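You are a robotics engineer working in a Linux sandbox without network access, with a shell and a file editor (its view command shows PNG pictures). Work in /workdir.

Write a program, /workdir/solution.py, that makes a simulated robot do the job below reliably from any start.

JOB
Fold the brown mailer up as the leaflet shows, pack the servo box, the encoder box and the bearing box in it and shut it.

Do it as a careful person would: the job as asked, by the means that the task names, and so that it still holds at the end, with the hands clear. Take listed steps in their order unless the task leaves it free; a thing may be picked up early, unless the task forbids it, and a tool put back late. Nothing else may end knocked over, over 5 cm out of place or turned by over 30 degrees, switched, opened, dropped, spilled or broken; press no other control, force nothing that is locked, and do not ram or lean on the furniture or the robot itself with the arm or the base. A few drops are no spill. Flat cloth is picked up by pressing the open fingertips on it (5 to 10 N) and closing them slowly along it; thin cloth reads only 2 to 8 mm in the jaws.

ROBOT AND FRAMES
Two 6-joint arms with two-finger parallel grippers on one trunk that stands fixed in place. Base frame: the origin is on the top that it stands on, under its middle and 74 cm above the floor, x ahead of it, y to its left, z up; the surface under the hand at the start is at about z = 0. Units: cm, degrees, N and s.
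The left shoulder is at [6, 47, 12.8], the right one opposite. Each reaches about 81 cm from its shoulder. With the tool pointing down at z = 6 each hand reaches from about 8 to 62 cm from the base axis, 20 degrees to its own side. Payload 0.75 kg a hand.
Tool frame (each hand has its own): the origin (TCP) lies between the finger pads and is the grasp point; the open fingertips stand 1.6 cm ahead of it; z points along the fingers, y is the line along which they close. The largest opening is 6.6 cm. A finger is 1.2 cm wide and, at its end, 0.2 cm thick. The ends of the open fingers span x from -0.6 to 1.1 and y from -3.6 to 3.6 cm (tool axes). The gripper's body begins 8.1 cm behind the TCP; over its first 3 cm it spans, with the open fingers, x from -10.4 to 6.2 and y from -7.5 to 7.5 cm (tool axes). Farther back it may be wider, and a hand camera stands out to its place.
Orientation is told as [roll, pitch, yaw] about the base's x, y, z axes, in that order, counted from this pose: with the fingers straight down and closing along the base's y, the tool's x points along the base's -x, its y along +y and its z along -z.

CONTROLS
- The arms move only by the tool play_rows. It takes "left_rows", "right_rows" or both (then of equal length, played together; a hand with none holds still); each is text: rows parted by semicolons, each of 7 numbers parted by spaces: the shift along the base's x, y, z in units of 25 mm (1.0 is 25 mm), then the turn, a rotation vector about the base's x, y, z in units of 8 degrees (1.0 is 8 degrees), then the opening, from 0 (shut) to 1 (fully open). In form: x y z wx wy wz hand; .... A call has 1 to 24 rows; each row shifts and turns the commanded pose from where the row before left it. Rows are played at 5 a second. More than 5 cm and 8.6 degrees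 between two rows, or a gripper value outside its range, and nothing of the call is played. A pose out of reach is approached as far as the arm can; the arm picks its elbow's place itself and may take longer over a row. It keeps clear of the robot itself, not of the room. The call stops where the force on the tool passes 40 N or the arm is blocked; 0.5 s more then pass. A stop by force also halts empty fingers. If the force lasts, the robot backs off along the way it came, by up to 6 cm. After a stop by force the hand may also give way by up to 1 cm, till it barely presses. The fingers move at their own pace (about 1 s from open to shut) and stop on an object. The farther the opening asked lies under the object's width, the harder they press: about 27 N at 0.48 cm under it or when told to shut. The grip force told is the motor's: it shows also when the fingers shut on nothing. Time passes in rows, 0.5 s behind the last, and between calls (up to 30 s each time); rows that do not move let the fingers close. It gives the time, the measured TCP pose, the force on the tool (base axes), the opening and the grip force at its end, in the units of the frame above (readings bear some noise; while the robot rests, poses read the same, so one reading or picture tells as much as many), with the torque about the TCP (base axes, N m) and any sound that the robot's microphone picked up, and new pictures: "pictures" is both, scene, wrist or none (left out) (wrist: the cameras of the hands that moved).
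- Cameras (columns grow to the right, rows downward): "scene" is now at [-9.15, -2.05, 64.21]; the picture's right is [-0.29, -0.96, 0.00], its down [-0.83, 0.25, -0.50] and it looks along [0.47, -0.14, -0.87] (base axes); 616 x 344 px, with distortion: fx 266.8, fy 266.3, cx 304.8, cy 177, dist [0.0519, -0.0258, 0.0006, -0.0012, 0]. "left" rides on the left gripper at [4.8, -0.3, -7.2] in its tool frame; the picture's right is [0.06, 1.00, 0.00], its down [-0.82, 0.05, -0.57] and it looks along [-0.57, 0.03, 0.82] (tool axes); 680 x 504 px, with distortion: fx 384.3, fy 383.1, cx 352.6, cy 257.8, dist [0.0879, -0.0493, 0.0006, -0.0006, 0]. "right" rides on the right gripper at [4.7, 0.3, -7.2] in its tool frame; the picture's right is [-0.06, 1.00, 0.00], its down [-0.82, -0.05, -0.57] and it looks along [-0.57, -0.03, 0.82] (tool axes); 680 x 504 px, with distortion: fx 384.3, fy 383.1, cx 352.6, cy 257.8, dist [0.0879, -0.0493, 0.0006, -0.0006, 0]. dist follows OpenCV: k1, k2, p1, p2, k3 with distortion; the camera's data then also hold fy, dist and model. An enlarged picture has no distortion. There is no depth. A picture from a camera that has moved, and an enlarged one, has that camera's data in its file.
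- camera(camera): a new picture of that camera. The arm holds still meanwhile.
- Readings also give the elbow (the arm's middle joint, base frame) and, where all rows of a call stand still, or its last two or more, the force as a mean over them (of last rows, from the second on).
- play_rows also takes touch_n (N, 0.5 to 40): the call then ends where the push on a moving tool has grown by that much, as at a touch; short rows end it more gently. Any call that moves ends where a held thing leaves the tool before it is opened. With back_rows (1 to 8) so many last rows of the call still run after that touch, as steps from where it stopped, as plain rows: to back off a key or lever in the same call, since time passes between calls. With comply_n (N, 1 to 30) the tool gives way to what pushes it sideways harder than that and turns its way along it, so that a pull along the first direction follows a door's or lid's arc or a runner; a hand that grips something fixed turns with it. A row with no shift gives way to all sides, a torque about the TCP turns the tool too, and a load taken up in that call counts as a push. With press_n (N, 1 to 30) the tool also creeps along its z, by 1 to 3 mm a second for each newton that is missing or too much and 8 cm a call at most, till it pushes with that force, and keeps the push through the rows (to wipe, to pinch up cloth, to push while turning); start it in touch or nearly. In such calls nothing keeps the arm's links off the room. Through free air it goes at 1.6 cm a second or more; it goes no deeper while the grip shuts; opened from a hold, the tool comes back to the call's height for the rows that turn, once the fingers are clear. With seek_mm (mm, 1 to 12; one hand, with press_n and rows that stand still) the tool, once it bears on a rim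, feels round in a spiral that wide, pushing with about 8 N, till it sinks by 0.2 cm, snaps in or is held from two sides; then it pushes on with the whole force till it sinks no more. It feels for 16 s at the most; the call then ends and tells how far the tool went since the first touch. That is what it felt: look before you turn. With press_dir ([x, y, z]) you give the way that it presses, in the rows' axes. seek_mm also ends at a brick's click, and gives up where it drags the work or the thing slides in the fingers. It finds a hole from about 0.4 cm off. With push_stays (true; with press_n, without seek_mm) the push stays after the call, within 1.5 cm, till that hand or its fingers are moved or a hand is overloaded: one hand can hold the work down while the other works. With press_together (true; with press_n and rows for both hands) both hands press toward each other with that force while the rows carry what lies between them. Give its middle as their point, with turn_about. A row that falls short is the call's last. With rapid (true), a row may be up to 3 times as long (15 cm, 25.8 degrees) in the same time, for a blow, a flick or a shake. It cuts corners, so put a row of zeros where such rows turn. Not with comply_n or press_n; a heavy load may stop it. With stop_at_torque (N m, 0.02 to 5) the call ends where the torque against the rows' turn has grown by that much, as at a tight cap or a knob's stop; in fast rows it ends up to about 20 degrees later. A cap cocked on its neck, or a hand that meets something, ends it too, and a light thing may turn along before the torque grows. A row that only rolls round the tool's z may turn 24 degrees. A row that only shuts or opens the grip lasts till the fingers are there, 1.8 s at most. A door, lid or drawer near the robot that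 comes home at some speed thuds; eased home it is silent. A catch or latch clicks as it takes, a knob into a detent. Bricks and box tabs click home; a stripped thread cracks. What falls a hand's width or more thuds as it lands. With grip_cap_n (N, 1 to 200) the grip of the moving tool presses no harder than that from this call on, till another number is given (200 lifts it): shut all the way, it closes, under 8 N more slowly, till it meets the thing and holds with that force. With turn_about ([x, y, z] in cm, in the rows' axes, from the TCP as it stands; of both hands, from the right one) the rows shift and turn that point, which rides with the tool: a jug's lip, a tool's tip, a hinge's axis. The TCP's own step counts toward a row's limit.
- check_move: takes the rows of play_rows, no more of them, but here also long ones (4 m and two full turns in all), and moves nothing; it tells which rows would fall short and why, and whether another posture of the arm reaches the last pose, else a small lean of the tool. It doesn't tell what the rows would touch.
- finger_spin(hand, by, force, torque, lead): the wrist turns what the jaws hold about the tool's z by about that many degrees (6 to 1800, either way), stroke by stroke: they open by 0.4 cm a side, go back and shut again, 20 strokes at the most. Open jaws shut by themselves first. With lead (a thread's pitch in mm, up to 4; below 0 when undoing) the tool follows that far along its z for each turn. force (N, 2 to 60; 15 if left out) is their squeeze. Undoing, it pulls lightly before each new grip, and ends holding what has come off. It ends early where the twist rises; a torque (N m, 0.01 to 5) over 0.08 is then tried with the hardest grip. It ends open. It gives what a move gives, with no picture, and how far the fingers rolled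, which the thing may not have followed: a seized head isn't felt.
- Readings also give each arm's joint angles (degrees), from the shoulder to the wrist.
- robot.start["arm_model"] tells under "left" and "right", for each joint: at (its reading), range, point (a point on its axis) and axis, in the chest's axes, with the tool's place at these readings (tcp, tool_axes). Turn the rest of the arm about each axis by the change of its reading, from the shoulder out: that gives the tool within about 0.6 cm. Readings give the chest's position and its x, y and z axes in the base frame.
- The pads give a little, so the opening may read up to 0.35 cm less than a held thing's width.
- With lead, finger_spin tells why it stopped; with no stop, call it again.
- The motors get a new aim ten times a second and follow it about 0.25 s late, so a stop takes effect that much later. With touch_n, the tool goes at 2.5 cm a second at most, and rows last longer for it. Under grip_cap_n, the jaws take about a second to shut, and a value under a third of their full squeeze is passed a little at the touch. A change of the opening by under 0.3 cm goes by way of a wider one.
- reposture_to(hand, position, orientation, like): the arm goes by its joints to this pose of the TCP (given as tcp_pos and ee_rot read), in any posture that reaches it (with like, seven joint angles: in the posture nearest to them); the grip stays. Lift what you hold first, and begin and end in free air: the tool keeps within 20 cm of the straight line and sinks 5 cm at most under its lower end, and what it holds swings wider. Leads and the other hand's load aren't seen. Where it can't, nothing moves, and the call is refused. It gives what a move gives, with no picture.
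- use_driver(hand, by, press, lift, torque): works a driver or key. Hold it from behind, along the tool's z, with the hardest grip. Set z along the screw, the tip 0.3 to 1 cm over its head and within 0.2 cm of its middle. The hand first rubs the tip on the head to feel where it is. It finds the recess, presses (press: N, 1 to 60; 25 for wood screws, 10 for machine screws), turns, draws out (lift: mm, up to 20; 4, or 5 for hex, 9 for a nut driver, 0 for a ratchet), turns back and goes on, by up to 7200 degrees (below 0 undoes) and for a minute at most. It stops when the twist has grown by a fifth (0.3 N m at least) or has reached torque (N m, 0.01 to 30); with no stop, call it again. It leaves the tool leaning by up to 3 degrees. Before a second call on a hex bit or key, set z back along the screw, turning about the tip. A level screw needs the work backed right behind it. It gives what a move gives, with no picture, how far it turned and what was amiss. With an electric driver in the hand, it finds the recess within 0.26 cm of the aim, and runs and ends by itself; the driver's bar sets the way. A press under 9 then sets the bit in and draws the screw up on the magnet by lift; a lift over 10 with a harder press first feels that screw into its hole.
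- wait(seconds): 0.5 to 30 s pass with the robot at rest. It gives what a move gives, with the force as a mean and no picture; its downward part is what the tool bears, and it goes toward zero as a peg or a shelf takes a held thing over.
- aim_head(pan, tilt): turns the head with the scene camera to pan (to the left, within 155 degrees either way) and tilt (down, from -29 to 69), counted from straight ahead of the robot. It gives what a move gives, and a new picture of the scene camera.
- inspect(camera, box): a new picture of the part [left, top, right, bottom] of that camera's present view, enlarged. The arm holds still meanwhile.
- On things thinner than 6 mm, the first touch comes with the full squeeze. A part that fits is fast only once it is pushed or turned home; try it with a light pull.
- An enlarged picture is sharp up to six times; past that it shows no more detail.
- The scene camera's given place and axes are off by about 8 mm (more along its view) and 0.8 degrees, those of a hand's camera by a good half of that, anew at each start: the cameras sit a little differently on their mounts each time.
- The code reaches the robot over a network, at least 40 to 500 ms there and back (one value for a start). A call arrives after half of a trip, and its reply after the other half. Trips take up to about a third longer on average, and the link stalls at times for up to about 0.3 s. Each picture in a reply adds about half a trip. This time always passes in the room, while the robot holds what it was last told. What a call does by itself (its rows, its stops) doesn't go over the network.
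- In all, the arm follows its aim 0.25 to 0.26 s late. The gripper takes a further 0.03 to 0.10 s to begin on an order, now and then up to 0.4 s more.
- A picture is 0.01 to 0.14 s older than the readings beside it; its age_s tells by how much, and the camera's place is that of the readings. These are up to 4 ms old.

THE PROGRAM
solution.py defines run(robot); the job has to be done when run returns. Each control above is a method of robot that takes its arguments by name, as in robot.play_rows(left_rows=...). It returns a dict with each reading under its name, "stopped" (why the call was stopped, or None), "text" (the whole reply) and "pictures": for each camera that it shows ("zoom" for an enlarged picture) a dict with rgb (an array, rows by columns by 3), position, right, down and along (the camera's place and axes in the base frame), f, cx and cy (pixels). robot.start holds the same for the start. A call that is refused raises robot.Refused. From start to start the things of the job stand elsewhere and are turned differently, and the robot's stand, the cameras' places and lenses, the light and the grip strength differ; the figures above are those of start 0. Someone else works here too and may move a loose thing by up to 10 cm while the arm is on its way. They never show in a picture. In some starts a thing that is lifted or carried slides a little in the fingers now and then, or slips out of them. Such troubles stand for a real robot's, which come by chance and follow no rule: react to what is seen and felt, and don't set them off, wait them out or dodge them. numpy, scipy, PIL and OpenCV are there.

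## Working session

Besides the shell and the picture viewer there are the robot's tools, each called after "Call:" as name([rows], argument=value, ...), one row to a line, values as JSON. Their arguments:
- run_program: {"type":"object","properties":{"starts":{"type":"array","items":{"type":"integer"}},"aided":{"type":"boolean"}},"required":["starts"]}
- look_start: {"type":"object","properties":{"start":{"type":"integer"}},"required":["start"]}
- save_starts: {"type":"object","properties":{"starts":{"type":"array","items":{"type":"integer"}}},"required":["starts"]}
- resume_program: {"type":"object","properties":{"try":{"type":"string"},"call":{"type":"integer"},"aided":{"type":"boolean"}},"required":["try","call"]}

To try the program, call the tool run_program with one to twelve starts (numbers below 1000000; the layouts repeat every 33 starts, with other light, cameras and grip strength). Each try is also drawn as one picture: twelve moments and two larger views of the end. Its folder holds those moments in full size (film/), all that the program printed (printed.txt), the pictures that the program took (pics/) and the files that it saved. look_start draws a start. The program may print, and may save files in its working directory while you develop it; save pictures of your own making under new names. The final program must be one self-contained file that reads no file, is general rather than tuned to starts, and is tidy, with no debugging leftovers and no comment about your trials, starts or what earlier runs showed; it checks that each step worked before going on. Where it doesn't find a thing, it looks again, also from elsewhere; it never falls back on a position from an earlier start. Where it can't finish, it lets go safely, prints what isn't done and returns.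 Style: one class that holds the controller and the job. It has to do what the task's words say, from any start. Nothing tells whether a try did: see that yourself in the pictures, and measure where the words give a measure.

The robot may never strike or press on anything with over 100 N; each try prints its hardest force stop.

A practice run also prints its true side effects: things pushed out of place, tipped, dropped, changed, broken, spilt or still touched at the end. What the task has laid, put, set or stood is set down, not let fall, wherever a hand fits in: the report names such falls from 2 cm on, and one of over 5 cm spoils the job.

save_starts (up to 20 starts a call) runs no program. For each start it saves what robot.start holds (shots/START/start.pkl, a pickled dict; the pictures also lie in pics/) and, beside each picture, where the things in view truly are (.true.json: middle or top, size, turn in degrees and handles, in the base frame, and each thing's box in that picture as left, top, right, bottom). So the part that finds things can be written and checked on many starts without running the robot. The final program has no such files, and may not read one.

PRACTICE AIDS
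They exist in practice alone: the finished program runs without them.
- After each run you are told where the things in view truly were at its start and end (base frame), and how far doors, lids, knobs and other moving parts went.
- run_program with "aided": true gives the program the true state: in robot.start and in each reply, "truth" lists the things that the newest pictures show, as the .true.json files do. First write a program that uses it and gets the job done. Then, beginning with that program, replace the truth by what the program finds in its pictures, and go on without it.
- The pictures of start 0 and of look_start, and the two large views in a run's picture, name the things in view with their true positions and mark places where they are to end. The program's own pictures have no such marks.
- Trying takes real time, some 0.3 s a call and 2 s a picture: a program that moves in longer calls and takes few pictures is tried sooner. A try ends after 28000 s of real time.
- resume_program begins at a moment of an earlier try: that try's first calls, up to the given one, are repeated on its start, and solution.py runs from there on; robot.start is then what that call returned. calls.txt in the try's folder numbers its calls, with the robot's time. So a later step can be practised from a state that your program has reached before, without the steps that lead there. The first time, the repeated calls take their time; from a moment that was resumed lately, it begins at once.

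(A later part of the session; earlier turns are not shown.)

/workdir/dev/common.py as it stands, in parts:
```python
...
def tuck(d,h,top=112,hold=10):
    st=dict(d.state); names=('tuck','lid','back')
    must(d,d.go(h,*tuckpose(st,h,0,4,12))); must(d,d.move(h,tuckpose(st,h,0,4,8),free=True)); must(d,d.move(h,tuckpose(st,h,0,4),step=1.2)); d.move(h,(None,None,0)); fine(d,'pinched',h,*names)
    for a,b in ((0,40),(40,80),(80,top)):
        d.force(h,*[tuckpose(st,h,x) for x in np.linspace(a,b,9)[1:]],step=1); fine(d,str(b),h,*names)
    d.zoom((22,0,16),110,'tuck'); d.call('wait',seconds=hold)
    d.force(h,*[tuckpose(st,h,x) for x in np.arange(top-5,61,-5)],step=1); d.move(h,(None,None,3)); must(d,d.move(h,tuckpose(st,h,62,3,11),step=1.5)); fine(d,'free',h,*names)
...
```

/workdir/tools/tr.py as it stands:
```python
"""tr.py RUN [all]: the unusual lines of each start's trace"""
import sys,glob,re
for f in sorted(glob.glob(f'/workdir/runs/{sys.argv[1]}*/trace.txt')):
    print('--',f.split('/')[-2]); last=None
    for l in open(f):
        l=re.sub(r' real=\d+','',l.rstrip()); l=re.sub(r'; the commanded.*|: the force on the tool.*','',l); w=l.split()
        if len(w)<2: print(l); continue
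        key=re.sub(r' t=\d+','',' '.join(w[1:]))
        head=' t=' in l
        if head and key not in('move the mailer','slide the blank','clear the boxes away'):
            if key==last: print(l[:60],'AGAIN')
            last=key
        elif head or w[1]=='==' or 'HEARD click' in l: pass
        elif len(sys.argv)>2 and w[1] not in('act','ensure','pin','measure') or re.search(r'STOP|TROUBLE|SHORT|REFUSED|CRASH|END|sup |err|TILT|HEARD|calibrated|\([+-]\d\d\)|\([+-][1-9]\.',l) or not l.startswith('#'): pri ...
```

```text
truly, parts that move: brown mailer left inner wall turns from 90 (shut) to 0 (open) degrees: 0 at the start, -0.1 to 108.5 on the way, 89.3 at the end; brown mailer left front ear turns from 90 (shut) to 0 (open) degrees: -0 at the start, -64.7 to 148.5 on the way, 89.6 at the end; brown mailer right front ear turns from 90 (shut) to 0 (open) degrees: -0 at the start, -64.7 to 150.5 on the way, 89.6 at the end; brown mailer left wall top turns from 90 (shut) to 0 (open) degrees: 0 at the start, 0 to 99.8 on the way, 90.1 at the end; brown mailer left outer wall turns from 90 (shut) to 0 (open) degrees: 0 at the start, -0.1 to 90.3 on the way, 89.6 at the end; brown mailer front wall turns from 90 (shut) to 0 (open) degrees: 0 at the start, -1.9 to 158.3 on the way, 88.8 at the end; brown mailer right outer wall turns from 90 (shut) to 0 (open) degrees: -0 at the start, -0.8 to 90.3 on the way, 89.7 at the end; brown mailer right wall top turns from 90 (shut) to 0 (open) degrees: 0 at the start, -0.1 to 99.9 on the way, 83.2 at the end
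The mailer is folded, packed and shut.

start 0: the program ran to its end; ended at 1197 s after 491 calls; force stops 0; side effects: none; picture: runs/064_start0/film.png
truly, at the start (base frame, cm): brown mailer middle [16.5, -6.5, 0.2], turned 65.0 degrees; servo box middle [24.3, -42.4, 0.9], turned 20.0 degrees; brown mailer inside top [16.1, -6.4, 0.3], turned 65.0 degrees; encoder box middle [29.3, 23.5, 0.8], turned -157.0 degrees; bearing box middle [12.9, 20.9, 0.8], turned 94.0 degrees; brown mailer right inner wall middle [25.9, 13.8, 0.2], turned to 0.0 degrees (shut 90.0, open 0.0); brown mailer right front ear middle [31.4, 1.4, 0.2], turned to -0.0 degrees (shut 90.0, open 0.0); brown mailer right wall top middle [24.3, 10.2, 0.2], turned to 0.0 degrees (shut 90.0, open 0.0); brown mailer right outer wall middle [22.6, 6.6, 0.2], turned to -0.0 degrees (shut 90.0, open 0.0); brown mailer right back ear middle [12.9, 10.0, 0.2], turned to 0.0 degrees (shut 90.0, open 0.0); brown mailer front wall middle [25.8, -10.8, 0.2], turned to 0.0 degrees (shut 90.0, open 0.0); brown mailer left front ear middle [20.0, -23.1, 0.2], turned to -0.0 degrees (shut 90.0, open 0.0); brown mailer back wall middle [7.1, -2.2, 0.2], turned to -0.0 degrees (shut 90.0, open 0.0); brown mailer left outer wall middle [10.4, -19.7, 0.2], turned to 0.0 degrees (shut 90.0, open 0.0); brown mailer right lid wing middle [3.1, 13.4, 0.2], turned to 0.0 degrees (shut 90.0, open 0.0); brown mailer left wall top middle [8.7, -23.3, 0.2], turned to 0.0 degrees (shut 90.0, open 0.0)
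truly, at the end (base frame, cm): brown mailer middle [25.9, 2.5, 0.2], turned 110.0 degrees; servo box middle [28.7, -51.7, 0.9], turned 0.0 degrees; brown mailer inside top [25.5, 2.4, 0.3], turned 110.0 degrees; encoder box middle [27.9, 52.2, 0.8], turned -179.0 degrees; bearing box middle [27.7, 42.7, 0.8], turned 180.0 degrees; brown mailer left lid wing middle [24.1, -11.4, 14.0], turned to 0.5 degrees (shut 90.0, open 0.0); brown mailer right wall top middle [22.3, 12.4, 7.5], turned to 84.5 degrees (shut 90.0, open 0.0); brown mailer right lid wing middle [19.1, 10.2, 14.0], turned to 92.5 degrees (shut 90.0, open 0.0); brown mailer right outer wall middle [22.2, 12.7, 3.8], turned to 89.7 degrees (shut 90.0, open 0.0); brown mailer right inner wall middle [22.4, 12.0, 3.9], turned to 94.9 degrees (shut 90.0, open 0.0); brown mailer left wall top middle [29.6, -7.4, 7.4], turned to 91.3 degrees (shut 90.0, open 0.0); brown mailer left back ear middle [26.2, -8.6, 3.6], turned to 89.6 degrees (shut 90.0, open 0.0); brown mailer left outer wall middle [29.7, -7.7, 3.8], turned to 89.6 degrees (shut 90.0, open 0.0); brown mailer left inner wall middle [29.4, -7.0, 3.8], turned to 88.1 degrees (shut 90.0, open 0.0); brown mailer front wall middle [32.2, 4.8, 3.8], turned to 89.3 degrees (shut 90.0, open 0.0); brown mailer tuck flap middle [19.9, 0.3, 23.7], turned to -0.0 degrees (shut 90.0, open 0.0)
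truly, parts that move: brown mailer right inner wall turns from 90 (shut) to 0 (open) degrees: 0 at the start, 0 to 109.6 on the way, 94.9 at the end; brown mailer right front ear turns from 90 (shut) to 0 (open) degrees: -0 at the start, -68.8 to 148.8 on the way, 89.6 at the end; brown mailer right wall top turns from 90 (shut) to 0 (open) degrees: 0 at the start, 0 to 99.5 on the way, 84.5 at the end; brown mailer right outer wall turns from 90 (shut) to 0 (open) degrees: -0 at the start, -1 to 90.3 on the way, 89.7 at the end; brown mailer right back ear turns from 90 (shut) to 0 (open) degrees: 0 at the start, -58.7 to 150.9 on the way, 89.6 at the end; brown mailer front wall turns from 90 (shut) to 0 (open) degrees: 0 at the start, -1.7 to 159.6 on the way, 89.3 at the end; brown mailer left front ear turns from 90 (shut) to 0 (open) degrees: -0 at the start, -68.8 to 146.8 on the way, 89.6 at the end; brown mailer back wall turns from 90 (shut) to 0 (open) degrees: -0 at the start, -1.4 to 156.1 on the way, 90.9 at the end
fold the tuck flap: the left hand finds no free way
fold the tuck flap: the left hand finds no free way
fold the tuck flap: the left hand finds no free way
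Stopped, could not fold the tuck flap. Not done: folding the lid's flaps, packing the boxes, shutting the lid.

start 2: the program ran to its end; ended at 1394 s after 591 calls; force stops 0; side effects: none; picture: runs/064_start2/film.png
truly, at the start (base frame, cm): brown mailer middle [22.1, -9.5, 0.2], turned 90.0 degrees; servo box middle [24.8, -49.2, 0.9], turned -103.0 degrees; brown mailer inside top [21.7, -9.5, 0.3], turned 90.0 degrees; encoder box middle [10.1, 16.5, 0.8], turned -176.0 degrees; bearing box middle [30.8, 25.7, 0.8], turned 0.0 degrees; brown mailer right front ear middle [32.4, 4.0, 0.2], turned to -0.0 degrees (shut 90.0, open 0.0); brown mailer right outer wall middle [22.2, 5.0, 0.2], turned to -0.0 degrees (shut 90.0, open 0.0); brown mailer right wall top middle [22.2, 9.0, 0.2], turned to 0.0 degrees (shut 90.0, open 0.0); brown mailer front wall middle [32.4, -9.5, 0.2], turned to 0.0 degrees (shut 90.0, open 0.0); brown mailer right inner wall middle [22.3, 12.9, 0.2], turned to 0.0 degrees (shut 90.0, open 0.0); brown mailer left front ear middle [32.2, -23.0, 0.2], turned to -0.0 degrees (shut 90.0, open 0.0); brown mailer left outer wall middle [22.0, -24.0, 0.2], turned to 0.0 degrees (shut 90.0, open 0.0); brown mailer right back ear middle [12.0, 4.1, 0.2], turned to 0.0 degrees (shut 90.0, open 0.0); brown mailer left wall top middle [22.0, -28.0, 0.2], turned to 0.0 degrees (shut 90.0, open 0.0); brown mailer left inner wall middle [22.0, -31.9, 0.2], turned to 0.0 degrees (shut 90.0, open 0.0); brown mailer back wall middle [11.8, -9.4, 0.2], turned to -0.0 degrees (shut 90.0, open 0.0)
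truly, at the end (base frame, cm): brown mailer middle [24.1, -2.3, 0.2], turned 91.0 degrees; servo box middle [24.7, -7.6, 1.2], turned -180.0 degrees; brown mailer inside top [23.7, -2.3, 0.3], turned 91.0 degrees; encoder box middle [24.9, -2.2, 1.1], turned 180.0 degrees; bearing box middle [24.9, 3.1, 1.1], turned -1.0 degrees; brown mailer left wall top middle [24.2, -12.8, 7.5], turned to 83.9 degrees (shut 90.0, open 0.0); brown mailer left outer wall middle [24.3, -13.2, 3.8], turned to 89.7 degrees (shut 90.0, open 0.0); brown mailer left inner wall middle [24.2, -12.4, 3.9], turned to 95.5 degrees (shut 90.0, open 0.0); brown mailer left lid wing middle [24.2, -11.9, 4.5], turned to 92.6 degrees (shut 90.0, open 0.0); brown mailer right wall top middle [23.9, 8.2, 7.5], turned to 83.5 degrees (shut 90.0, open 0.0); brown mailer right outer wall middle [23.9, 8.5, 3.8], turned to 89.7 degrees (shut 90.0, open 0.0); brown mailer right inner wall middle [23.9, 7.8, 3.9], turned to 95.9 degrees (shut 90.0, open 0.0); brown mailer right lid wing middle [23.8, 7.3, 4.5], turned to 92.3 degrees (shut 90.0, open 0.0); brown mailer lid middle [24.0, -2.3, 7.2], turned to 91.0 degrees (shut 90.0, open 0.0); brown mailer front wall middle [30.8, -2.2, 3.8], turned to 88.5 degrees (shut 90.0, open 0.0); brown mailer tuck flap middle [30.4, -2.2, 3.7], turned to 88.7 degrees (shut 90.0, open 0.0)
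truly, parts that move: brown mailer right front ear turns from 90 (shut) to 0 (open) degrees: -0 at the start, -69.4 to 149.8 on the way, 89.6 at the end; brown mailer right outer wall turns from 90 (shut) to 0 (open) degrees: -0 at the start, -1.2 to 90.3 on the way, 89.7 at the end; brown mailer right wall top turns from 90 (shut) to 0 (open) degrees: 0 at the start, 0 to 99.3 on the way, 83.5 at the end; brown mailer front wall turns from 90 (shut) to 0 (open) degrees: 0 at the start, -1.8 to 159.9 on the way, 88.5 at the end; brown mailer right inner wall turns from 90 (shut) to 0 (open) degrees: 0 at the start, 0 to 109.3 on the way, 95.9 at the end; brown mailer left front ear turns from 90 (shut) to 0 (open) degrees: -0 at the start, -69.4 to 154 on the way, 89.6 at the end; brown mailer left outer wall turns from 90 (shut) to 0 (open) degrees: 0 at the start, -0.1 to 90.4 on the way, 89.7 at the end; brown mailer right back ear turns from 90 (shut) to 0 (open) degrees: 0 at the start, -65.6 to 151.2 on the way, 89.6 at the end
The mailer is folded, packed and shut.

start 5: the program ran to its end; ended at 1464 s after 602 calls; force stops 0; side effects: none; picture: runs/064_start5/film.png
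truly, at the start (base frame, cm): brown mailer middle [27.7, -6.7, 0.2], turned 103.0 degrees; servo box middle [21.3, -42.9, 0.9], turned 14.0 degrees; brown mailer inside top [27.3, -6.8, 0.3], turned 103.0 degrees; encoder box middle [32.6, 23.6, 0.8], turned -113.0 degrees; bearing box middle [18.4, 30.7, 0.8], turned 174.0 degrees; brown mailer right front ear middle [34.6, 8.7, 0.2], turned to -0.0 degrees (shut 90.0, open 0.0); brown mailer left front ear middle [40.6, -17.6, 0.2], turned to -0.0 degrees (shut 90.0, open 0.0); brown mailer left outer wall middle [30.9, -20.9, 0.2], turned to 0.0 degrees (shut 90.0, open 0.0); brown mailer left wall top middle [31.8, -24.8, 0.2], turned to 0.0 degrees (shut 90.0, open 0.0); brown mailer left inner wall middle [32.7, -28.6, 0.2], turned to 0.0 degrees (shut 90.0, open 0.0); brown mailer right wall top middle [23.5, 11.3, 0.2], turned to 0.0 degrees (shut 90.0, open 0.0); brown mailer right outer wall middle [24.4, 7.4, 0.2], turned to -0.0 degrees (shut 90.0, open 0.0); brown mailer right inner wall middle [22.7, 15.1, 0.2], turned to 0.0 degrees (shut 90.0, open 0.0); brown mailer left back ear middle [20.8, -22.2, 0.2], turned to 0.0 degrees (shut 90.0, open 0.0); brown mailer front wall middle [37.7, -4.4, 0.2], turned to 0.0 degrees (shut 90.0, open 0.0); brown mailer right back ear middle [14.7, 4.2, 0.2], turned to 0.0 degrees (shut 90.0, open 0.0)
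truly, at the end (base frame, cm): brown mailer middle [24.1, -2.8, 0.2], turned 92.0 degrees; servo box middle [25.0, -7.9, 1.2], turned 1.0 degrees; brown mailer inside top [23.7, -2.8, 0.3], turned 92.0 degrees; encoder box middle [25.1, -2.7, 1.1], turned -178.0 degrees; bearing box middle [24.9, 2.6, 1.1], turned -178.0 degrees; brown mailer left wall top middle [24.5, -13.4, 7.5], turned to 84.7 degrees (shut 90.0, open 0.0); brown mailer left outer wall middle [24.5, -13.7, 3.8], turned to 89.7 degrees (shut 90.0, open 0.0); brown mailer left inner wall middle [24.5, -13.0, 3.9], turned to 94.7 degrees (shut 90.0, open 0.0); brown mailer left lid wing middle [24.4, -12.4, 4.5], turned to 93.0 degrees (shut 90.0, open 0.0); brown mailer right wall top middle [23.8, 7.7, 7.5], turned to 80.1 degrees (shut 90.0, open 0.0); brown mailer right outer wall middle [23.8, 8.0, 3.8], turned to 89.7 degrees (shut 90.0, open 0.0); brown mailer right inner wall middle [23.8, 7.3, 4.0], turned to 99.3 degrees (shut 90.0, open 0.0); brown mailer right lid wing middle [23.8, 6.7, 4.5], turned to 92.8 degrees (shut 90.0, open 0.0); brown mailer lid middle [24.1, -2.8, 7.2], turned to 91.0 degrees (shut 90.0, open 0.0); brown mailer front wall middle [30.8, -2.6, 3.8], turned to 89.2 degrees (shut 90.0, open 0.0); brown mailer tuck flap middle [30.5, -2.6, 3.7], turned to 88.7 degrees (shut 90.0, open 0.0)
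truly, parts that move: brown mailer right front ear turns from 90 (shut) to 0 (open) degrees: -0 at the start, -69.5 to 148.9 on the way, 89.6 at the end; brown mailer left front ear turns from 90 (shut) to 0 (open) degrees: -0 at the start, -69.5 to 152.7 on the way, 89.6 at the end; brown mailer left outer wall turns from 90 (shut) to 0 (open) degrees: 0 at the start, -0.1 to 90.4 on the way, 89.7 at the end; brown mailer left wall top turns from 90 (shut) to 0 (open) degrees: 0 at the start, 0 to 99.3 on the way, 84.7 at the end; brown mailer left inner wall turns from 90 (shut) to 0 (open) degrees: 0 at the start, -0.1 to 110.5 on the way, 94.7 at the end; brown mailer right wall top turns from 90 (shut) to 0 (open) degrees: 0 at the start, 0 to 99.4 on the way, 80.1 at the end; brown mailer right outer wall turns from 90 (shut) to 0 (open) degrees: -0 at the start, -0.9 to 90.3 on the way, 89.7 at the end; brown mailer right inner wall turns from 90 (shut) to 0 (open) degrees: 0 at the start, 0 to 110.3 on the way, 99.3 at the end
The mailer is folded, packed and shut.

start 6: the program ran to its end; ended at 1431 s after 611 calls; force stops 0; side effects: none; picture: runs/064_start6/film.png
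truly, at the start (base frame, cm): brown mailer middle [21.2, -9.5, 0.2], turned 98.0 degrees; servo box middle [27.6, -53.1, 0.9], turned -153.0 degrees; brown mailer inside top [20.9, -9.5, 0.3], turned 98.0 degrees; encoder box middle [6.2, 29.9, 0.8], turned -47.0 degrees; bearing box middle [28.4, 28.7, 0.8], turned 19.0 degrees; brown mailer left front ear middle [33.1, -21.5, 0.2], turned to -0.0 degrees (shut 90.0, open 0.0); brown mailer right front ear middle [29.5, 5.2, 0.2], turned to -0.0 degrees (shut 90.0, open 0.0); brown mailer left outer wall middle [23.2, -23.9, 0.2], turned to 0.0 degrees (shut 90.0, open 0.0); brown mailer front wall middle [31.4, -8.1, 0.2], turned to 0.0 degrees (shut 90.0, open 0.0); brown mailer right outer wall middle [19.3, 4.9, 0.2], turned to -0.0 degrees (shut 90.0, open 0.0); brown mailer right wall top middle [18.8, 8.8, 0.2], turned to 0.0 degrees (shut 90.0, open 0.0); brown mailer left wall top middle [23.7, -27.8, 0.2], turned to 0.0 degrees (shut 90.0, open 0.0); brown mailer right inner wall middle [18.3, 12.7, 0.2], turned to 0.0 degrees (shut 90.0, open 0.0); brown mailer left inner wall middle [24.2, -31.7, 0.2], turned to 0.0 degrees (shut 90.0, open 0.0); brown mailer left back ear middle [13.0, -24.2, 0.2], turned to 0.0 degrees (shut 90.0, open 0.0); brown mailer right back ear middle [9.4, 2.5, 0.2], turned to 0.0 degrees (shut 90.0, open 0.0)
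truly, at the end (base frame, cm): brown mailer middle [23.4, -2.9, 0.2], turned 90.0 degrees; servo box middle [24.1, -8.2, 1.2], turned -179.0 degrees; brown mailer inside top [23.0, -2.9, 0.3], turned 90.0 degrees; encoder box middle [24.4, -2.5, 1.1], turned -1.0 degrees; bearing box middle [24.5, 2.6, 1.1], turned -2.0 degrees; brown mailer left wall top middle [23.3, -13.5, 7.5], turned to 82.1 degrees (shut 90.0, open 0.0); brown mailer left outer wall middle [23.3, -13.8, 3.8], turned to 89.7 degrees (shut 90.0, open 0.0); brown mailer left inner wall middle [23.3, -13.1, 3.9], turned to 97.3 degrees (shut 90.0, open 0.0); brown mailer left lid wing middle [23.3, -12.5, 4.5], turned to 93.8 degrees (shut 90.0, open 0.0); brown mailer right wall top middle [23.4, 7.6, 7.5], turned to 83.5 degrees (shut 90.0, open 0.0); brown mailer right outer wall middle [23.4, 7.9, 3.8], turned to 89.7 degrees (shut 90.0, open 0.0); brown mailer right inner wall middle [23.4, 7.2, 3.9], turned to 95.9 degrees (shut 90.0, open 0.0); brown mailer right lid wing middle [23.3, 6.7, 4.5], turned to 90.4 degrees (shut 90.0, open 0.0); brown mailer lid middle [23.3, -2.9, 7.2], turned to 91.0 degrees (shut 90.0, open 0.0); brown mailer front wall middle [30.1, -3.0, 3.8], turned to 89.2 degrees (shut 90.0, open 0.0); brown mailer tuck flap middle [29.8, -3.0, 3.7], turned to 88.7 degrees (shut 90.0, open 0.0)
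truly, parts that move: brown mailer left front ear turns from 90 (shut) to 0 (open) degrees: -0 at the start, -68.2 to 148.1 on the way, 89.6 at the end; brown mailer right front ear turns from 90 (shut) to 0 (open) degrees: -0 at the start, -68.2 to 146.8 on the way, 89.6 at the end; brown mailer left outer wall turns from 90 (shut) to 0 (open) degrees: 0 at the start, -0.1 to 90.3 on the way, 89.7 at the end; brown mailer front wall turns from 90 (shut) to 0 (open) degrees: 0 at the start, -1.9 to 159.5 on the way, 89.2 at the end; brown mailer right outer wall turns from 90 (shut) to 0 (open) degrees: -0 at the start, -1.4 to 90.3 on the way, 89.7 at the end; brown mailer right wall top turns from 90 (shut) to 0 (open) degrees: 0 at the start, 0 to 98.9 on the way, 83.5 at the end; brown mailer left wall top turns from 90 (shut) to 0 (open) degrees: 0 at the start, 0 to 99.3 on the way, 82.1 at the end; brown mailer right inner wall turns from 90 (shut) to 0 (open) degrees: 0 at the start, 0 to 103.8 on the way, 95.9 at the end
clear the boxes away: the encoder box is no longer where it was
The mailer is folded, packed and shut.

start 12: the program ran to its end; ended at 1381 s after 615 calls; force stops 0; side effects: none; picture: runs/064_start12/film.png
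truly, at the start (base frame, cm): brown mailer middle [20.4, -1.0, 0.2], turned 108.0 degrees; servo box middle [33.0, -41.7, 0.9], turned -100.0 degrees; brown mailer inside top [20.0, -1.1, 0.3], turned 108.0 degrees; encoder box middle [15.7, 33.7, 0.8], turned 175.0 degrees; bearing box middle [27.2, 25.8, 0.8], turned -157.0 degrees; brown mailer left front ear middle [34.2, -10.7, 0.2], turned to -0.0 degrees (shut 90.0, open 0.0); brown mailer front wall middle [30.2, 2.2, 0.2], turned to 0.0 degrees (shut 90.0, open 0.0); brown mailer left outer wall middle [24.8, -14.8, 0.2], turned to 0.0 degrees (shut 90.0, open 0.0); brown mailer right front ear middle [26.0, 15.0, 0.2], turned to -0.0 degrees (shut 90.0, open 0.0); brown mailer left wall top middle [26.0, -18.6, 0.2], turned to 0.0 degrees (shut 90.0, open 0.0); brown mailer left inner wall middle [27.2, -22.3, 0.2], turned to 0.0 degrees (shut 90.0, open 0.0); brown mailer right wall top middle [14.8, 16.7, 0.2], turned to 0.0 degrees (shut 90.0, open 0.0); brown mailer right outer wall middle [16.0, 12.9, 0.2], turned to -0.0 degrees (shut 90.0, open 0.0); brown mailer left back ear middle [14.8, -16.9, 0.2], turned to 0.0 degrees (shut 90.0, open 0.0); brown mailer right inner wall middle [13.6, 20.4, 0.2], turned to 0.0 degrees (shut 90.0, open 0.0); brown mailer back wall middle [10.6, -4.1, 0.2], turned to -0.0 degrees (shut 90.0, open 0.0)
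truly, at the end (base frame, cm): brown mailer middle [23.6, -3.0, 0.2], turned 92.0 degrees; servo box middle [24.5, -8.4, 1.2], turned -177.0 degrees; brown mailer inside top [23.2, -3.0, 0.3], turned 92.0 degrees; encoder box middle [24.4, -2.6, 1.1], turned -179.0 degrees; bearing box middle [24.4, 2.7, 1.1], turned -179.0 degrees; brown mailer left wall top middle [24.0, -13.5, 7.4], turned to 90.9 degrees (shut 90.0, open 0.0); brown mailer left outer wall middle [24.0, -13.9, 3.8], turned to 89.6 degrees (shut 90.0, open 0.0); brown mailer left inner wall middle [23.9, -13.2, 3.8], turned to 88.5 degrees (shut 90.0, open 0.0); brown mailer left lid wing middle [23.9, -12.7, 4.5], turned to 91.0 degrees (shut 90.0, open 0.0); brown mailer right wall top middle [23.3, 7.5, 7.5], turned to 83.9 degrees (shut 90.0, open 0.0); brown mailer right front ear middle [27.0, 7.6, 3.7], turned to 89.6 degrees (shut 90.0, open 0.0); brown mailer right outer wall middle [23.3, 7.8, 3.8], turned to 89.7 degrees (shut 90.0, open 0.0); brown mailer right inner wall middle [23.3, 7.1, 3.9], turned to 95.5 degrees (shut 90.0, open 0.0); brown mailer right lid wing middle [23.3, 6.7, 4.5], turned to 89.2 degrees (shut 90.0, open 0.0); brown mailer lid middle [23.6, -3.0, 7.2], turned to 91.0 degrees (shut 90.0, open 0.0); brown mailer front wall middle [30.4, -2.8, 3.8], turned to 88.6 degrees (shut 90.0, open 0.0)
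truly, parts that move: brown mailer left front ear turns from 90 (shut) to 0 (open) degrees: -0 at the start, -66.3 to 147.9 on the way, 89.6 at the end; brown mailer front wall turns from 90 (shut) to 0 (open) degrees: 0 at the start, -1.8 to 159 on the way, 88.6 at the end; brown mailer left outer wall turns from 90 (shut) to 0 (open) degrees: 0 at the start, -0.1 to 90.3 on the way, 89.6 at the end; brown mailer right front ear turns from 90 (shut) to 0 (open) degrees: -0 at the start, -66.3 to 150 on the way, 89.6 at the end; brown mailer left wall top turns from 90 (shut) to 0 (open) degrees: 0 at the start, -0.1 to 99.5 on the way, 90.9 at the end; brown mailer left inner wall turns from 90 (shut) to 0 (open) degrees: 0 at the start, -0.1 to 109.3 on the way, 88.5 at the end; brown mailer right wall top turns from 90 (shut) to 0 (open) degrees: 0 at the start, 0 to 99.8 on the way, 83.9 at the end; brown mailer right outer wall turns from 90 (shut) to 0 (open) degrees: -0 at the start, -1.2 to 90.3 on the way, 89.7 at the end
The mailer is folded, packed and shut.

start 13: the program ran to its end; ended at 1611 s after 604 calls; force stops 0; side effects: none; picture: runs/064_start13/film.png
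truly, at the start (base frame, cm): brown mailer middle [16.5, -9.0, 0.2], turned 94.0 degrees; servo box middle [21.6, -51.0, 0.9], turned 49.0 degrees; brown mailer inside top [16.1, -9.0, 0.3], turned 94.0 degrees; encoder box middle [24.3, 34.1, 0.8], turned 85.0 degrees; bearing box middle [16.9, 25.1, 0.8], turned 107.0 degrees; brown mailer left front ear middle [27.6, -21.8, 0.2], turned to -0.0 degrees (shut 90.0, open 0.0); brown mailer right front ear middle [25.7, 5.2, 0.2], turned to -0.0 degrees (shut 90.0, open 0.0); brown mailer front wall middle [26.8, -8.3, 0.2], turned to 0.0 degrees (shut 90.0, open 0.0); brown mailer left outer wall middle [17.6, -23.5, 0.2], turned to 0.0 degrees (shut 90.0, open 0.0); brown mailer right wall top middle [15.2, 9.4, 0.2], turned to 0.0 degrees (shut 90.0, open 0.0); brown mailer right outer wall middle [15.5, 5.5, 0.2], turned to -0.0 degrees (shut 90.0, open 0.0); brown mailer right inner wall middle [14.9, 13.4, 0.2], turned to 0.0 degrees (shut 90.0, open 0.0); brown mailer left wall top middle [17.8, -27.4, 0.2], turned to 0.0 degrees (shut 90.0, open 0.0); brown mailer left inner wall middle [18.1, -31.4, 0.2], turned to 0.0 degrees (shut 90.0, open 0.0); brown mailer left back ear middle [7.3, -23.2, 0.2], turned to 0.0 degrees (shut 90.0, open 0.0); brown mailer right back ear middle [5.4, 3.7, 0.2], turned to 0.0 degrees (shut 90.0, open 0.0)
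truly, at the end (base frame, cm): brown mailer middle [23.7, -2.8, 0.2], turned 90.0 degrees; servo box middle [24.4, -8.1, 1.2], turned 0.0 degrees; brown mailer inside top [23.3, -2.8, 0.3], turned 90.0 degrees; encoder box middle [24.4, -2.6, 1.1], turned -1.0 degrees; bearing box middle [24.8, 2.8, 1.1], turned -180.0 degrees; brown mailer left wall top middle [23.6, -13.3, 7.5], turned to 82.6 degrees (shut 90.0, open 0.0); brown mailer left outer wall middle [23.6, -13.6, 3.8], turned to 89.7 degrees (shut 90.0, open 0.0); brown mailer left inner wall middle [23.6, -12.9, 3.9], turned to 96.8 degrees (shut 90.0, open 0.0); brown mailer left lid wing middle [23.6, -12.4, 4.5], turned to 90.9 degrees (shut 90.0, open 0.0); brown mailer right wall top middle [23.7, 7.8, 7.5], turned to 80.2 degrees (shut 90.0, open 0.0); brown mailer right outer wall middle [23.7, 8.1, 3.8], turned to 89.7 degrees (shut 90.0, open 0.0); brown mailer right inner wall middle [23.7, 7.4, 4.0], turned to 99.1 degrees (shut 90.0, open 0.0); brown mailer right lid wing middle [23.6, 7.0, 4.5], turned to 89.7 degrees (shut 90.0, open 0.0); brown mailer lid middle [23.6, -2.8, 7.2], turned to 91.0 degrees (shut 90.0, open 0.0); brown mailer front wall middle [30.4, -2.8, 3.8], turned to 89.0 degrees (shut 90.0, open 0.0); brown mailer tuck flap middle [30.1, -2.8, 3.7], turned to 88.7 degrees (shut 90.0, open 0.0)
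truly, parts that move: brown mailer left front ear turns from 90 (shut) to 0 (open) degrees: -0 at the start, -67 to 148.3 on the way, 89.6 at the end; brown mailer right front ear turns from 90 (shut) to 0 (open) degrees: -0 at the start, -67 to 150.5 on the way, 89.6 at the end; brown mailer front wall turns from 90 (shut) to 0 (open) degrees: 0 at the start, -1.8 to 159.3 on the way, 89 at the end; brown mailer left outer wall turns from 90 (shut) to 0 (open) degrees: 0 at the start, -0.1 to 90.3 on the way, 89.7 at the end; brown mailer right wall top turns from 90 (shut) to 0 (open) degrees: 0 at the start, 0 to 98.9 on the way, 80.2 at the end; brown mailer right outer wall turns from 90 (shut) to 0 (open) degrees: -0 at the start, -1.3 to 90.3 on the way, 89.7 at the end; brown mailer right inner wall turns from 90 (shut) to 0 (open) degrees: 0 at the start, 0 to 109.1 on the way, 99.1 at the end; brown mailer left wall top turns from 90 (shut) to 0 (open) degrees: 0 at the start, 0 to 99.1 on the way, 82.6 at the end
The mailer is folded, packed and shut.

start 14: the program ran to its end; ended at 1417 s after 609 calls; force stops 0; side effects: none; picture: runs/064_start14/film.png
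truly, at the start (base frame, cm): brown mailer middle [19.3, -6.4, 0.2], turned 83.0 degrees; servo box middle [24.8, -43.6, 0.9], turned -92.0 degrees; brown mailer inside top [18.9, -6.3, 0.3], turned 83.0 degrees; encoder box middle [24.1, 33.7, 0.8], turned -10.0 degrees; bearing box middle [34.9, 18.8, 0.8], turned -24.0 degrees; brown mailer left front ear middle [27.8, -21.0, 0.2], turned to -0.0 degrees (shut 90.0, open 0.0); brown mailer right front ear middle [31.0, 5.9, 0.2], turned to -0.0 degrees (shut 90.0, open 0.0); brown mailer front wall middle [29.5, -7.6, 0.2], turned to 0.0 degrees (shut 90.0, open 0.0); brown mailer right inner wall middle [21.9, 15.9, 0.2], turned to 0.0 degrees (shut 90.0, open 0.0); brown mailer right wall top middle [21.5, 12.0, 0.2], turned to 0.0 degrees (shut 90.0, open 0.0); brown mailer left outer wall middle [17.6, -20.8, 0.2], turned to 0.0 degrees (shut 90.0, open 0.0); brown mailer left wall top middle [17.1, -24.7, 0.2], turned to 0.0 degrees (shut 90.0, open 0.0); brown mailer right outer wall middle [21.0, 8.0, 0.2], turned to -0.0 degrees (shut 90.0, open 0.0); brown mailer left inner wall middle [16.6, -28.6, 0.2], turned to 0.0 degrees (shut 90.0, open 0.0); brown mailer left back ear middle [7.6, -18.6, 0.2], turned to 0.0 degrees (shut 90.0, open 0.0); brown mailer right back ear middle [10.8, 8.3, 0.2], turned to 0.0 degrees (shut 90.0, open 0.0)
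truly, at the end (base frame, cm): brown mailer middle [23.7, -3.1, 0.2], turned 92.0 degrees; servo box middle [24.5, -8.4, 1.2], turned -177.0 degrees; brown mailer inside top [23.3, -3.1, 0.3], turned 92.0 degrees; encoder box middle [24.4, -3.0, 1.1], turned 2.0 degrees; bearing box middle [24.1, 2.3, 1.1], turned 2.0 degrees; brown mailer left wall top middle [24.0, -13.6, 7.4], turned to 92.3 degrees (shut 90.0, open 0.0); brown mailer left outer wall middle [24.0, -13.9, 3.8], turned to 89.6 degrees (shut 90.0, open 0.0); brown mailer left inner wall middle [24.0, -13.2, 3.8], turned to 87.1 degrees (shut 90.0, open 0.0); brown mailer left lid wing middle [23.9, -12.6, 4.5], turned to 93.4 degrees (shut 90.0, open 0.0); brown mailer right wall top middle [23.4, 7.4, 7.5], turned to 80.3 degrees (shut 90.0, open 0.0); brown mailer right outer wall middle [23.3, 7.8, 3.8], turned to 89.7 degrees (shut 90.0, open 0.0); brown mailer right inner wall middle [23.4, 7.1, 4.0], turned to 99.1 degrees (shut 90.0, open 0.0); brown mailer right lid wing middle [23.3, 6.5, 4.5], turned to 92.2 degrees (shut 90.0, open 0.0); brown mailer lid middle [23.7, -3.1, 7.2], turned to 91.0 degrees (shut 90.0, open 0.0); brown mailer front wall middle [30.4, -2.9, 3.8], turned to 89.2 degrees (shut 90.0, open 0.0); brown mailer tuck flap middle [30.1, -2.9, 3.7], turned to 88.7 degrees (shut 90.0, open 0.0)
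truly, parts that move: brown mailer left front ear turns from 90 (shut) to 0 (open) degrees: -0 at the start, -67.2 to 149.2 on the way, 89.6 at the end; brown mailer right front ear turns from 90 (shut) to 0 (open) degrees: -0 at the start, -67.2 to 150.9 on the way, 89.6 at the end; brown mailer front wall turns from 90 (shut) to 0 (open) degrees: 0 at the start, -2 to 159.1 on the way, 89.2 at the end; brown mailer right inner wall turns from 90 (shut) to 0 (open) degrees: 0 at the start, 0 to 109.8 on the way, 99.1 at the end; brown mailer right wall top turns from 90 (shut) to 0 (open) degrees: 0 at the start, 0 to 99.3 on the way, 80.3 at the end; brown mailer left outer wall turns from 90 (shut) to 0 (open) degrees: 0 at the start, -0.1 to 90.3 on the way, 89.6 at the end; brown mailer left wall top turns from 90 (shut) to 0 (open) degrees: 0 at the start, -0.1 to 99.4 on the way, 92.3 at the end; brown mailer right outer wall turns from 90 (shut) to 0 (open) degrees: -0 at the start, -1.1 to 90.4 on the way, 89.7 at the end
The mailer is folded, packed and shut.

start 16: the program ran to its end; ended at 1424 s after 612 calls; force stops 0; side effects: none; picture: runs/064_start16/film.png
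truly, at the start (base frame, cm): brown mailer middle [20.8, -14.1, 0.2], turned 105.0 degrees; servo box middle [22.9, -50.8, 0.9], turned 110.0 degrees; brown mailer inside top [20.4, -14.2, 0.3], turned 105.0 degrees; encoder box middle [33.4, 31.6, 0.8], turned -3.0 degrees; bearing box middle [8.8, 31.3, 0.8], turned 82.0 degrees; brown mailer right front ear middle [27.0, 1.6, 0.2], turned to -0.0 degrees (shut 90.0, open 0.0); brown mailer left front ear middle [34.2, -24.4, 0.2], turned to -0.0 degrees (shut 90.0, open 0.0); brown mailer front wall middle [30.7, -11.4, 0.2], turned to 0.0 degrees (shut 90.0, open 0.0); brown mailer right outer wall middle [16.9, -0.1, 0.2], turned to -0.0 degrees (shut 90.0, open 0.0); brown mailer left inner wall middle [26.7, -35.7, 0.2], turned to 0.0 degrees (shut 90.0, open 0.0); brown mailer right wall top middle [15.9, 3.7, 0.2], turned to 0.0 degrees (shut 90.0, open 0.0); brown mailer left wall top middle [25.7, -31.9, 0.2], turned to 0.0 degrees (shut 90.0, open 0.0); brown mailer right inner wall middle [14.8, 7.5, 0.2], turned to 0.0 degrees (shut 90.0, open 0.0); brown mailer left outer wall middle [24.6, -28.1, 0.2], turned to 0.0 degrees (shut 90.0, open 0.0); brown mailer right back ear middle [7.4, -3.8, 0.2], turned to 0.0 degrees (shut 90.0, open 0.0); brown mailer left back ear middle [14.5, -29.8, 0.2], turned to 0.0 degrees (shut 90.0, open 0.0)
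truly, at the end (base frame, cm): brown mailer middle [24.8, -2.3, 0.2], turned 91.0 degrees; servo box middle [25.4, -7.7, 1.2], turned -179.0 degrees; brown mailer inside top [24.4, -2.3, 0.3], turned 91.0 degrees; encoder box middle [25.5, -2.3, 1.1], turned 1.0 degrees; bearing box middle [25.6, 2.9, 1.1], turned 1.0 degrees; brown mailer left wall top middle [25.0, -12.8, 7.5], turned to 87.3 degrees (shut 90.0, open 0.0); brown mailer left outer wall middle [25.0, -13.1, 3.8], turned to 89.6 degrees (shut 90.0, open 0.0); brown mailer left inner wall middle [25.0, -12.4, 3.9], turned to 92.2 degrees (shut 90.0, open 0.0); brown mailer left lid wing middle [24.9, -11.9, 4.5], turned to 92.1 degrees (shut 90.0, open 0.0); brown mailer right wall top middle [24.5, 8.2, 7.5], turned to 80.3 degrees (shut 90.0, open 0.0); brown mailer right outer wall middle [24.5, 8.6, 3.8], turned to 89.7 degrees (shut 90.0, open 0.0); brown mailer right inner wall middle [24.5, 7.9, 4.0], turned to 99.1 degrees (shut 90.0, open 0.0); brown mailer right lid wing middle [24.5, 7.3, 4.5], turned to 91.8 degrees (shut 90.0, open 0.0); brown mailer lid middle [24.7, -2.3, 7.2], turned to 91.0 degrees (shut 90.0, open 0.0); brown mailer front wall middle [31.4, -2.1, 3.8], turned to 89.2 degrees (shut 90.0, open 0.0); brown mailer tuck flap middle [31.1, -2.1, 3.7], turned to 88.7 degrees (shut 90.0, open 0.0)
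truly, parts that move: brown mailer right front ear turns from 90 (shut) to 0 (open) degrees: -0 at the start, -65.5 to 152.3 on the way, 89.6 at the end; brown mailer left front ear turns from 90 (shut) to 0 (open) degrees: -0 at the start, -65.5 to 148.5 on the way, 89.6 at the end; brown mailer front wall turns from 90 (shut) to 0 (open) degrees: 0 at the start, -1.5 to 158.5 on the way, 89.2 at the end; brown mailer right outer wall turns from 90 (shut) to 0 (open) degrees: -0 at the start, -1.2 to 90.4 on the way, 89.7 at the end; brown mailer left inner wall turns from 90 (shut) to 0 (open) degrees: 0 at the start, -0.1 to 110.7 on the way, 92.2 at the end; brown mailer right wall top turns from 90 (shut) to 0 (open) degrees: 0 at the start, 0 to 99.3 on the way, 80.3 at the end; brown mailer left wall top turns from 90 (shut) to 0 (open) degrees: 0 at the start, 0 to 98.5 on the way, 87.3 at the end; brown mailer right inner wall turns from 90 (shut) to 0 (open) degrees: 0 at the start, 0 to 110.3 on the way, 99.1 at the end
The mailer is folded, packed and shut.
```

```bash
cd /workdir && cp -r src old/src4
python3 tools/tr.py 064 | sed 's/END x.*real/END/' | cut -c1-150 | grep -v "held thing left\|sup 0.8\|calibrated" | sed 's/END x=.*cpu/END cpu/' | head -120; tail -qn1 runs/064*/trace.txt | grep -o "real=.*"
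```

```text
-- 064_start0
#70    encoder box scene err [ 0.3 -0.4] 1.0 like 0.58
#76    servo box right err [1.5 0.4] 0.0 like 0.60
#102    encoder box scene err [ 0.3 -0.4] 1.0 like 0.59
#119    encoder box scene err [ 0.3 -0.4] 1.0 like 0.58
#408    measure_s x=34.3 y=1.0(-0.4) yaw=2 Router=88 Rtop=83(-2) Rinner=105(+10)
#487 TROUBLE the left hand finds no free way ['<lambda>', 'steady', 'pin', 'press', 'go']
#488 fold the tuck flap t=1172 AGAIN
#488 TROUBLE the left hand finds no free way ['<lambda>', 'steady', 'pin', 'press', 'go']
#489 fold the tuck flap t=1172 AGAIN
#489 TROUBLE the left hand finds no free way ['<lambda>', 'steady', 'pin', 'press', 'go']
#491 END x=26 y=2 yaw=20 tilt=0 Linner=95 LfrontE=90 Ltop=84 Louter=90 LbackE=90 front=89 RfrontE=90 back=91 Router=90 Lwing=92 Rtop=91 Rinner=88 Rbac
-- 064_start12
#586    servo box left err [ 0.3 -0. ] 1.0 like 0.61
#615 END x=24 y=-3 yaw=2 tilt=0 RfrontE=90 front=89 Router=90 LfrontE=90 Rtop=91 Rinner=88 Ltop=84 Louter=90 RbackE=90 Linner=96 back=91 Rwing=91 Lbac
-- 064_start13
#574    servo box left err [0.3 0.3] 0.0 like 0.56
#604 END x=24 y=-3 yaw=0 tilt=0 RfrontE=90 LfrontE=90 front=89 Router=90 Ltop=80 Louter=90 Linner=99 Rtop=83 Rinner=97 RbackE=90 LbackE=90 back=91 Rwi
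-- 064_start14
#306    shift x=30.9 y=-2.9(-0.3) yaw=-3  TILT 1
#609 END x=24 y=-3 yaw=2 tilt=0 RfrontE=90 LfrontE=90 front=89 Linner=99 Ltop=80 Router=90 Rtop=92 Louter=90 Rinner=87 RbackE=90 LbackE=90 back=91 Lwi
-- 064_start16
#75    bearing box left err [-1.2 -2.1] -1.0 like 0.62
#149    measure_b x=34.0(-1.0) y=-18.2(-0.4) yaw=5 back=52 LbackE=2(-5) RbackE=1
#518    servo box right err [-1.1 -0.2] 0.0 like 0.79
#530    servo box right err [-1.1 -0.3] 0.0 like 0.87
#532    servo box right err [-1.2 -0.3] -1.0 like 0.86
#583    encoder box left err [-0.9 -0.2] -1.0 like 0.79
#612 END x=25 y=-2 yaw=1 tilt=0 LfrontE=90 RfrontE=90 front=89 Louter=90 Rinner=92 Ltop=80 Rtop=87 Linner=99 Router=90 LbackE=90 RbackE=90 back=91 Rwi
-- 064_start18
#609 END x=24 y=-3 yaw=1 tilt=0 Rinner=89 RfrontE=90 LfrontE=90 Rtop=90 Router=90 front=89 Louter=90 Ltop=83 Linner=96 RbackE=90 LbackE=90 back=91 Rwi
-- 064_start2
#561    encoder box left err [-1.2 -0.1] -1.0 like 0.75
#591 END x=24 y=-2 yaw=1 tilt=0 LfrontE=90 Louter=90 Ltop=84 front=88 Linner=96 RfrontE=90 Router=90 LbackE=90 Rtop=84 Rinner=96 back=91 RbackE=90 Rwi
-- 064_start4
#412    shift x=29.6 y=3.6 yaw=1  TILT 1
#450    shift x=29.1 y=-3.7 yaw=-2  TILT 1
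#480    shift x=27.1 y=-4.6 yaw=-20  TILT 1
#613 END x=24 y=-3 yaw=1 tilt=0 RfrontE=90 front=89 Linner=95 Ltop=85 Router=90 LfrontE=90 Louter=90 Rtop=82 Rinner=97 LbackE=90 RbackE=90 back=91 lid
-- 064_start5
#70    encoder box scene err [-0.2  0.1] 1.0 like 0.57
#87    encoder box scene err [-0.2  0.1] 3.0 like 0.57
#104    encoder box scene err [-0.2  0.2] 2.0 like 0.57
#537    encoder box scene err [-0.2  0.1] 3.0 like 0.57
#602 END x=24 y=-3 yaw=2 tilt=0 LfrontE=90 RfrontE=90 Router=90 Rtop=85 Rinner=95 Ltop=80 Louter=90 Linner=99 RbackE=90 front=89 LbackE=90 back=91 Rwi
-- 064_start6
#84 TROUBLE the encoder box is no longer where it was ['move_one', 'pick']
#90 SHORT ['go', 'press'] left  row 4 (row 4: the arm would meet the robot's body; short by 0.6 cm and
#367    shift x=31.2 y=2.8 yaw=3  TILT 1
#519    shift x=25.7 y=2.3(+0.3) yaw=20  TILT 1
#581    encoder box left err [-0.8 -0.3] 1.0 like 0.72
#610    measure x=23.6 y=-2.8 yaw=0 lid=88(-3) tuck=89 sup 0.79
#611 END x=23 y=-3 yaw=0 tilt=0 RfrontE=90 LfrontE=90 Router=90 front=89 Louter=90 Ltop=84 Rtop=82 Linner=96 Rinner=97 RbackE=90 LbackE=90 back=91 Rwi
-- 064_start7
#587 END x=24 y=-2 yaw=2 tilt=0 RfrontE=90 Rtop=94 Router=90 Rinner=85 front=89 RbackE=90 back=91 LfrontE=90 Rwing=93 Louter=90 Ltop=82 Linner=97 Lbac
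real=2016 cpu=95 mem=265
real=2243 cpu=83 mem=265
real=2603 cpu=84 mem=265
real=2404 cpu=85 mem=263
real=2272 cpu=92 mem=266
real=2183 cpu=85 mem=266
real=2261 cpu=81 mem=266
real=2248 cpu=85 mem=266
real=2443 cpu=86 mem=266
real=2330 cpu=113 mem=266
real=2311 cpu=95 mem=266
```

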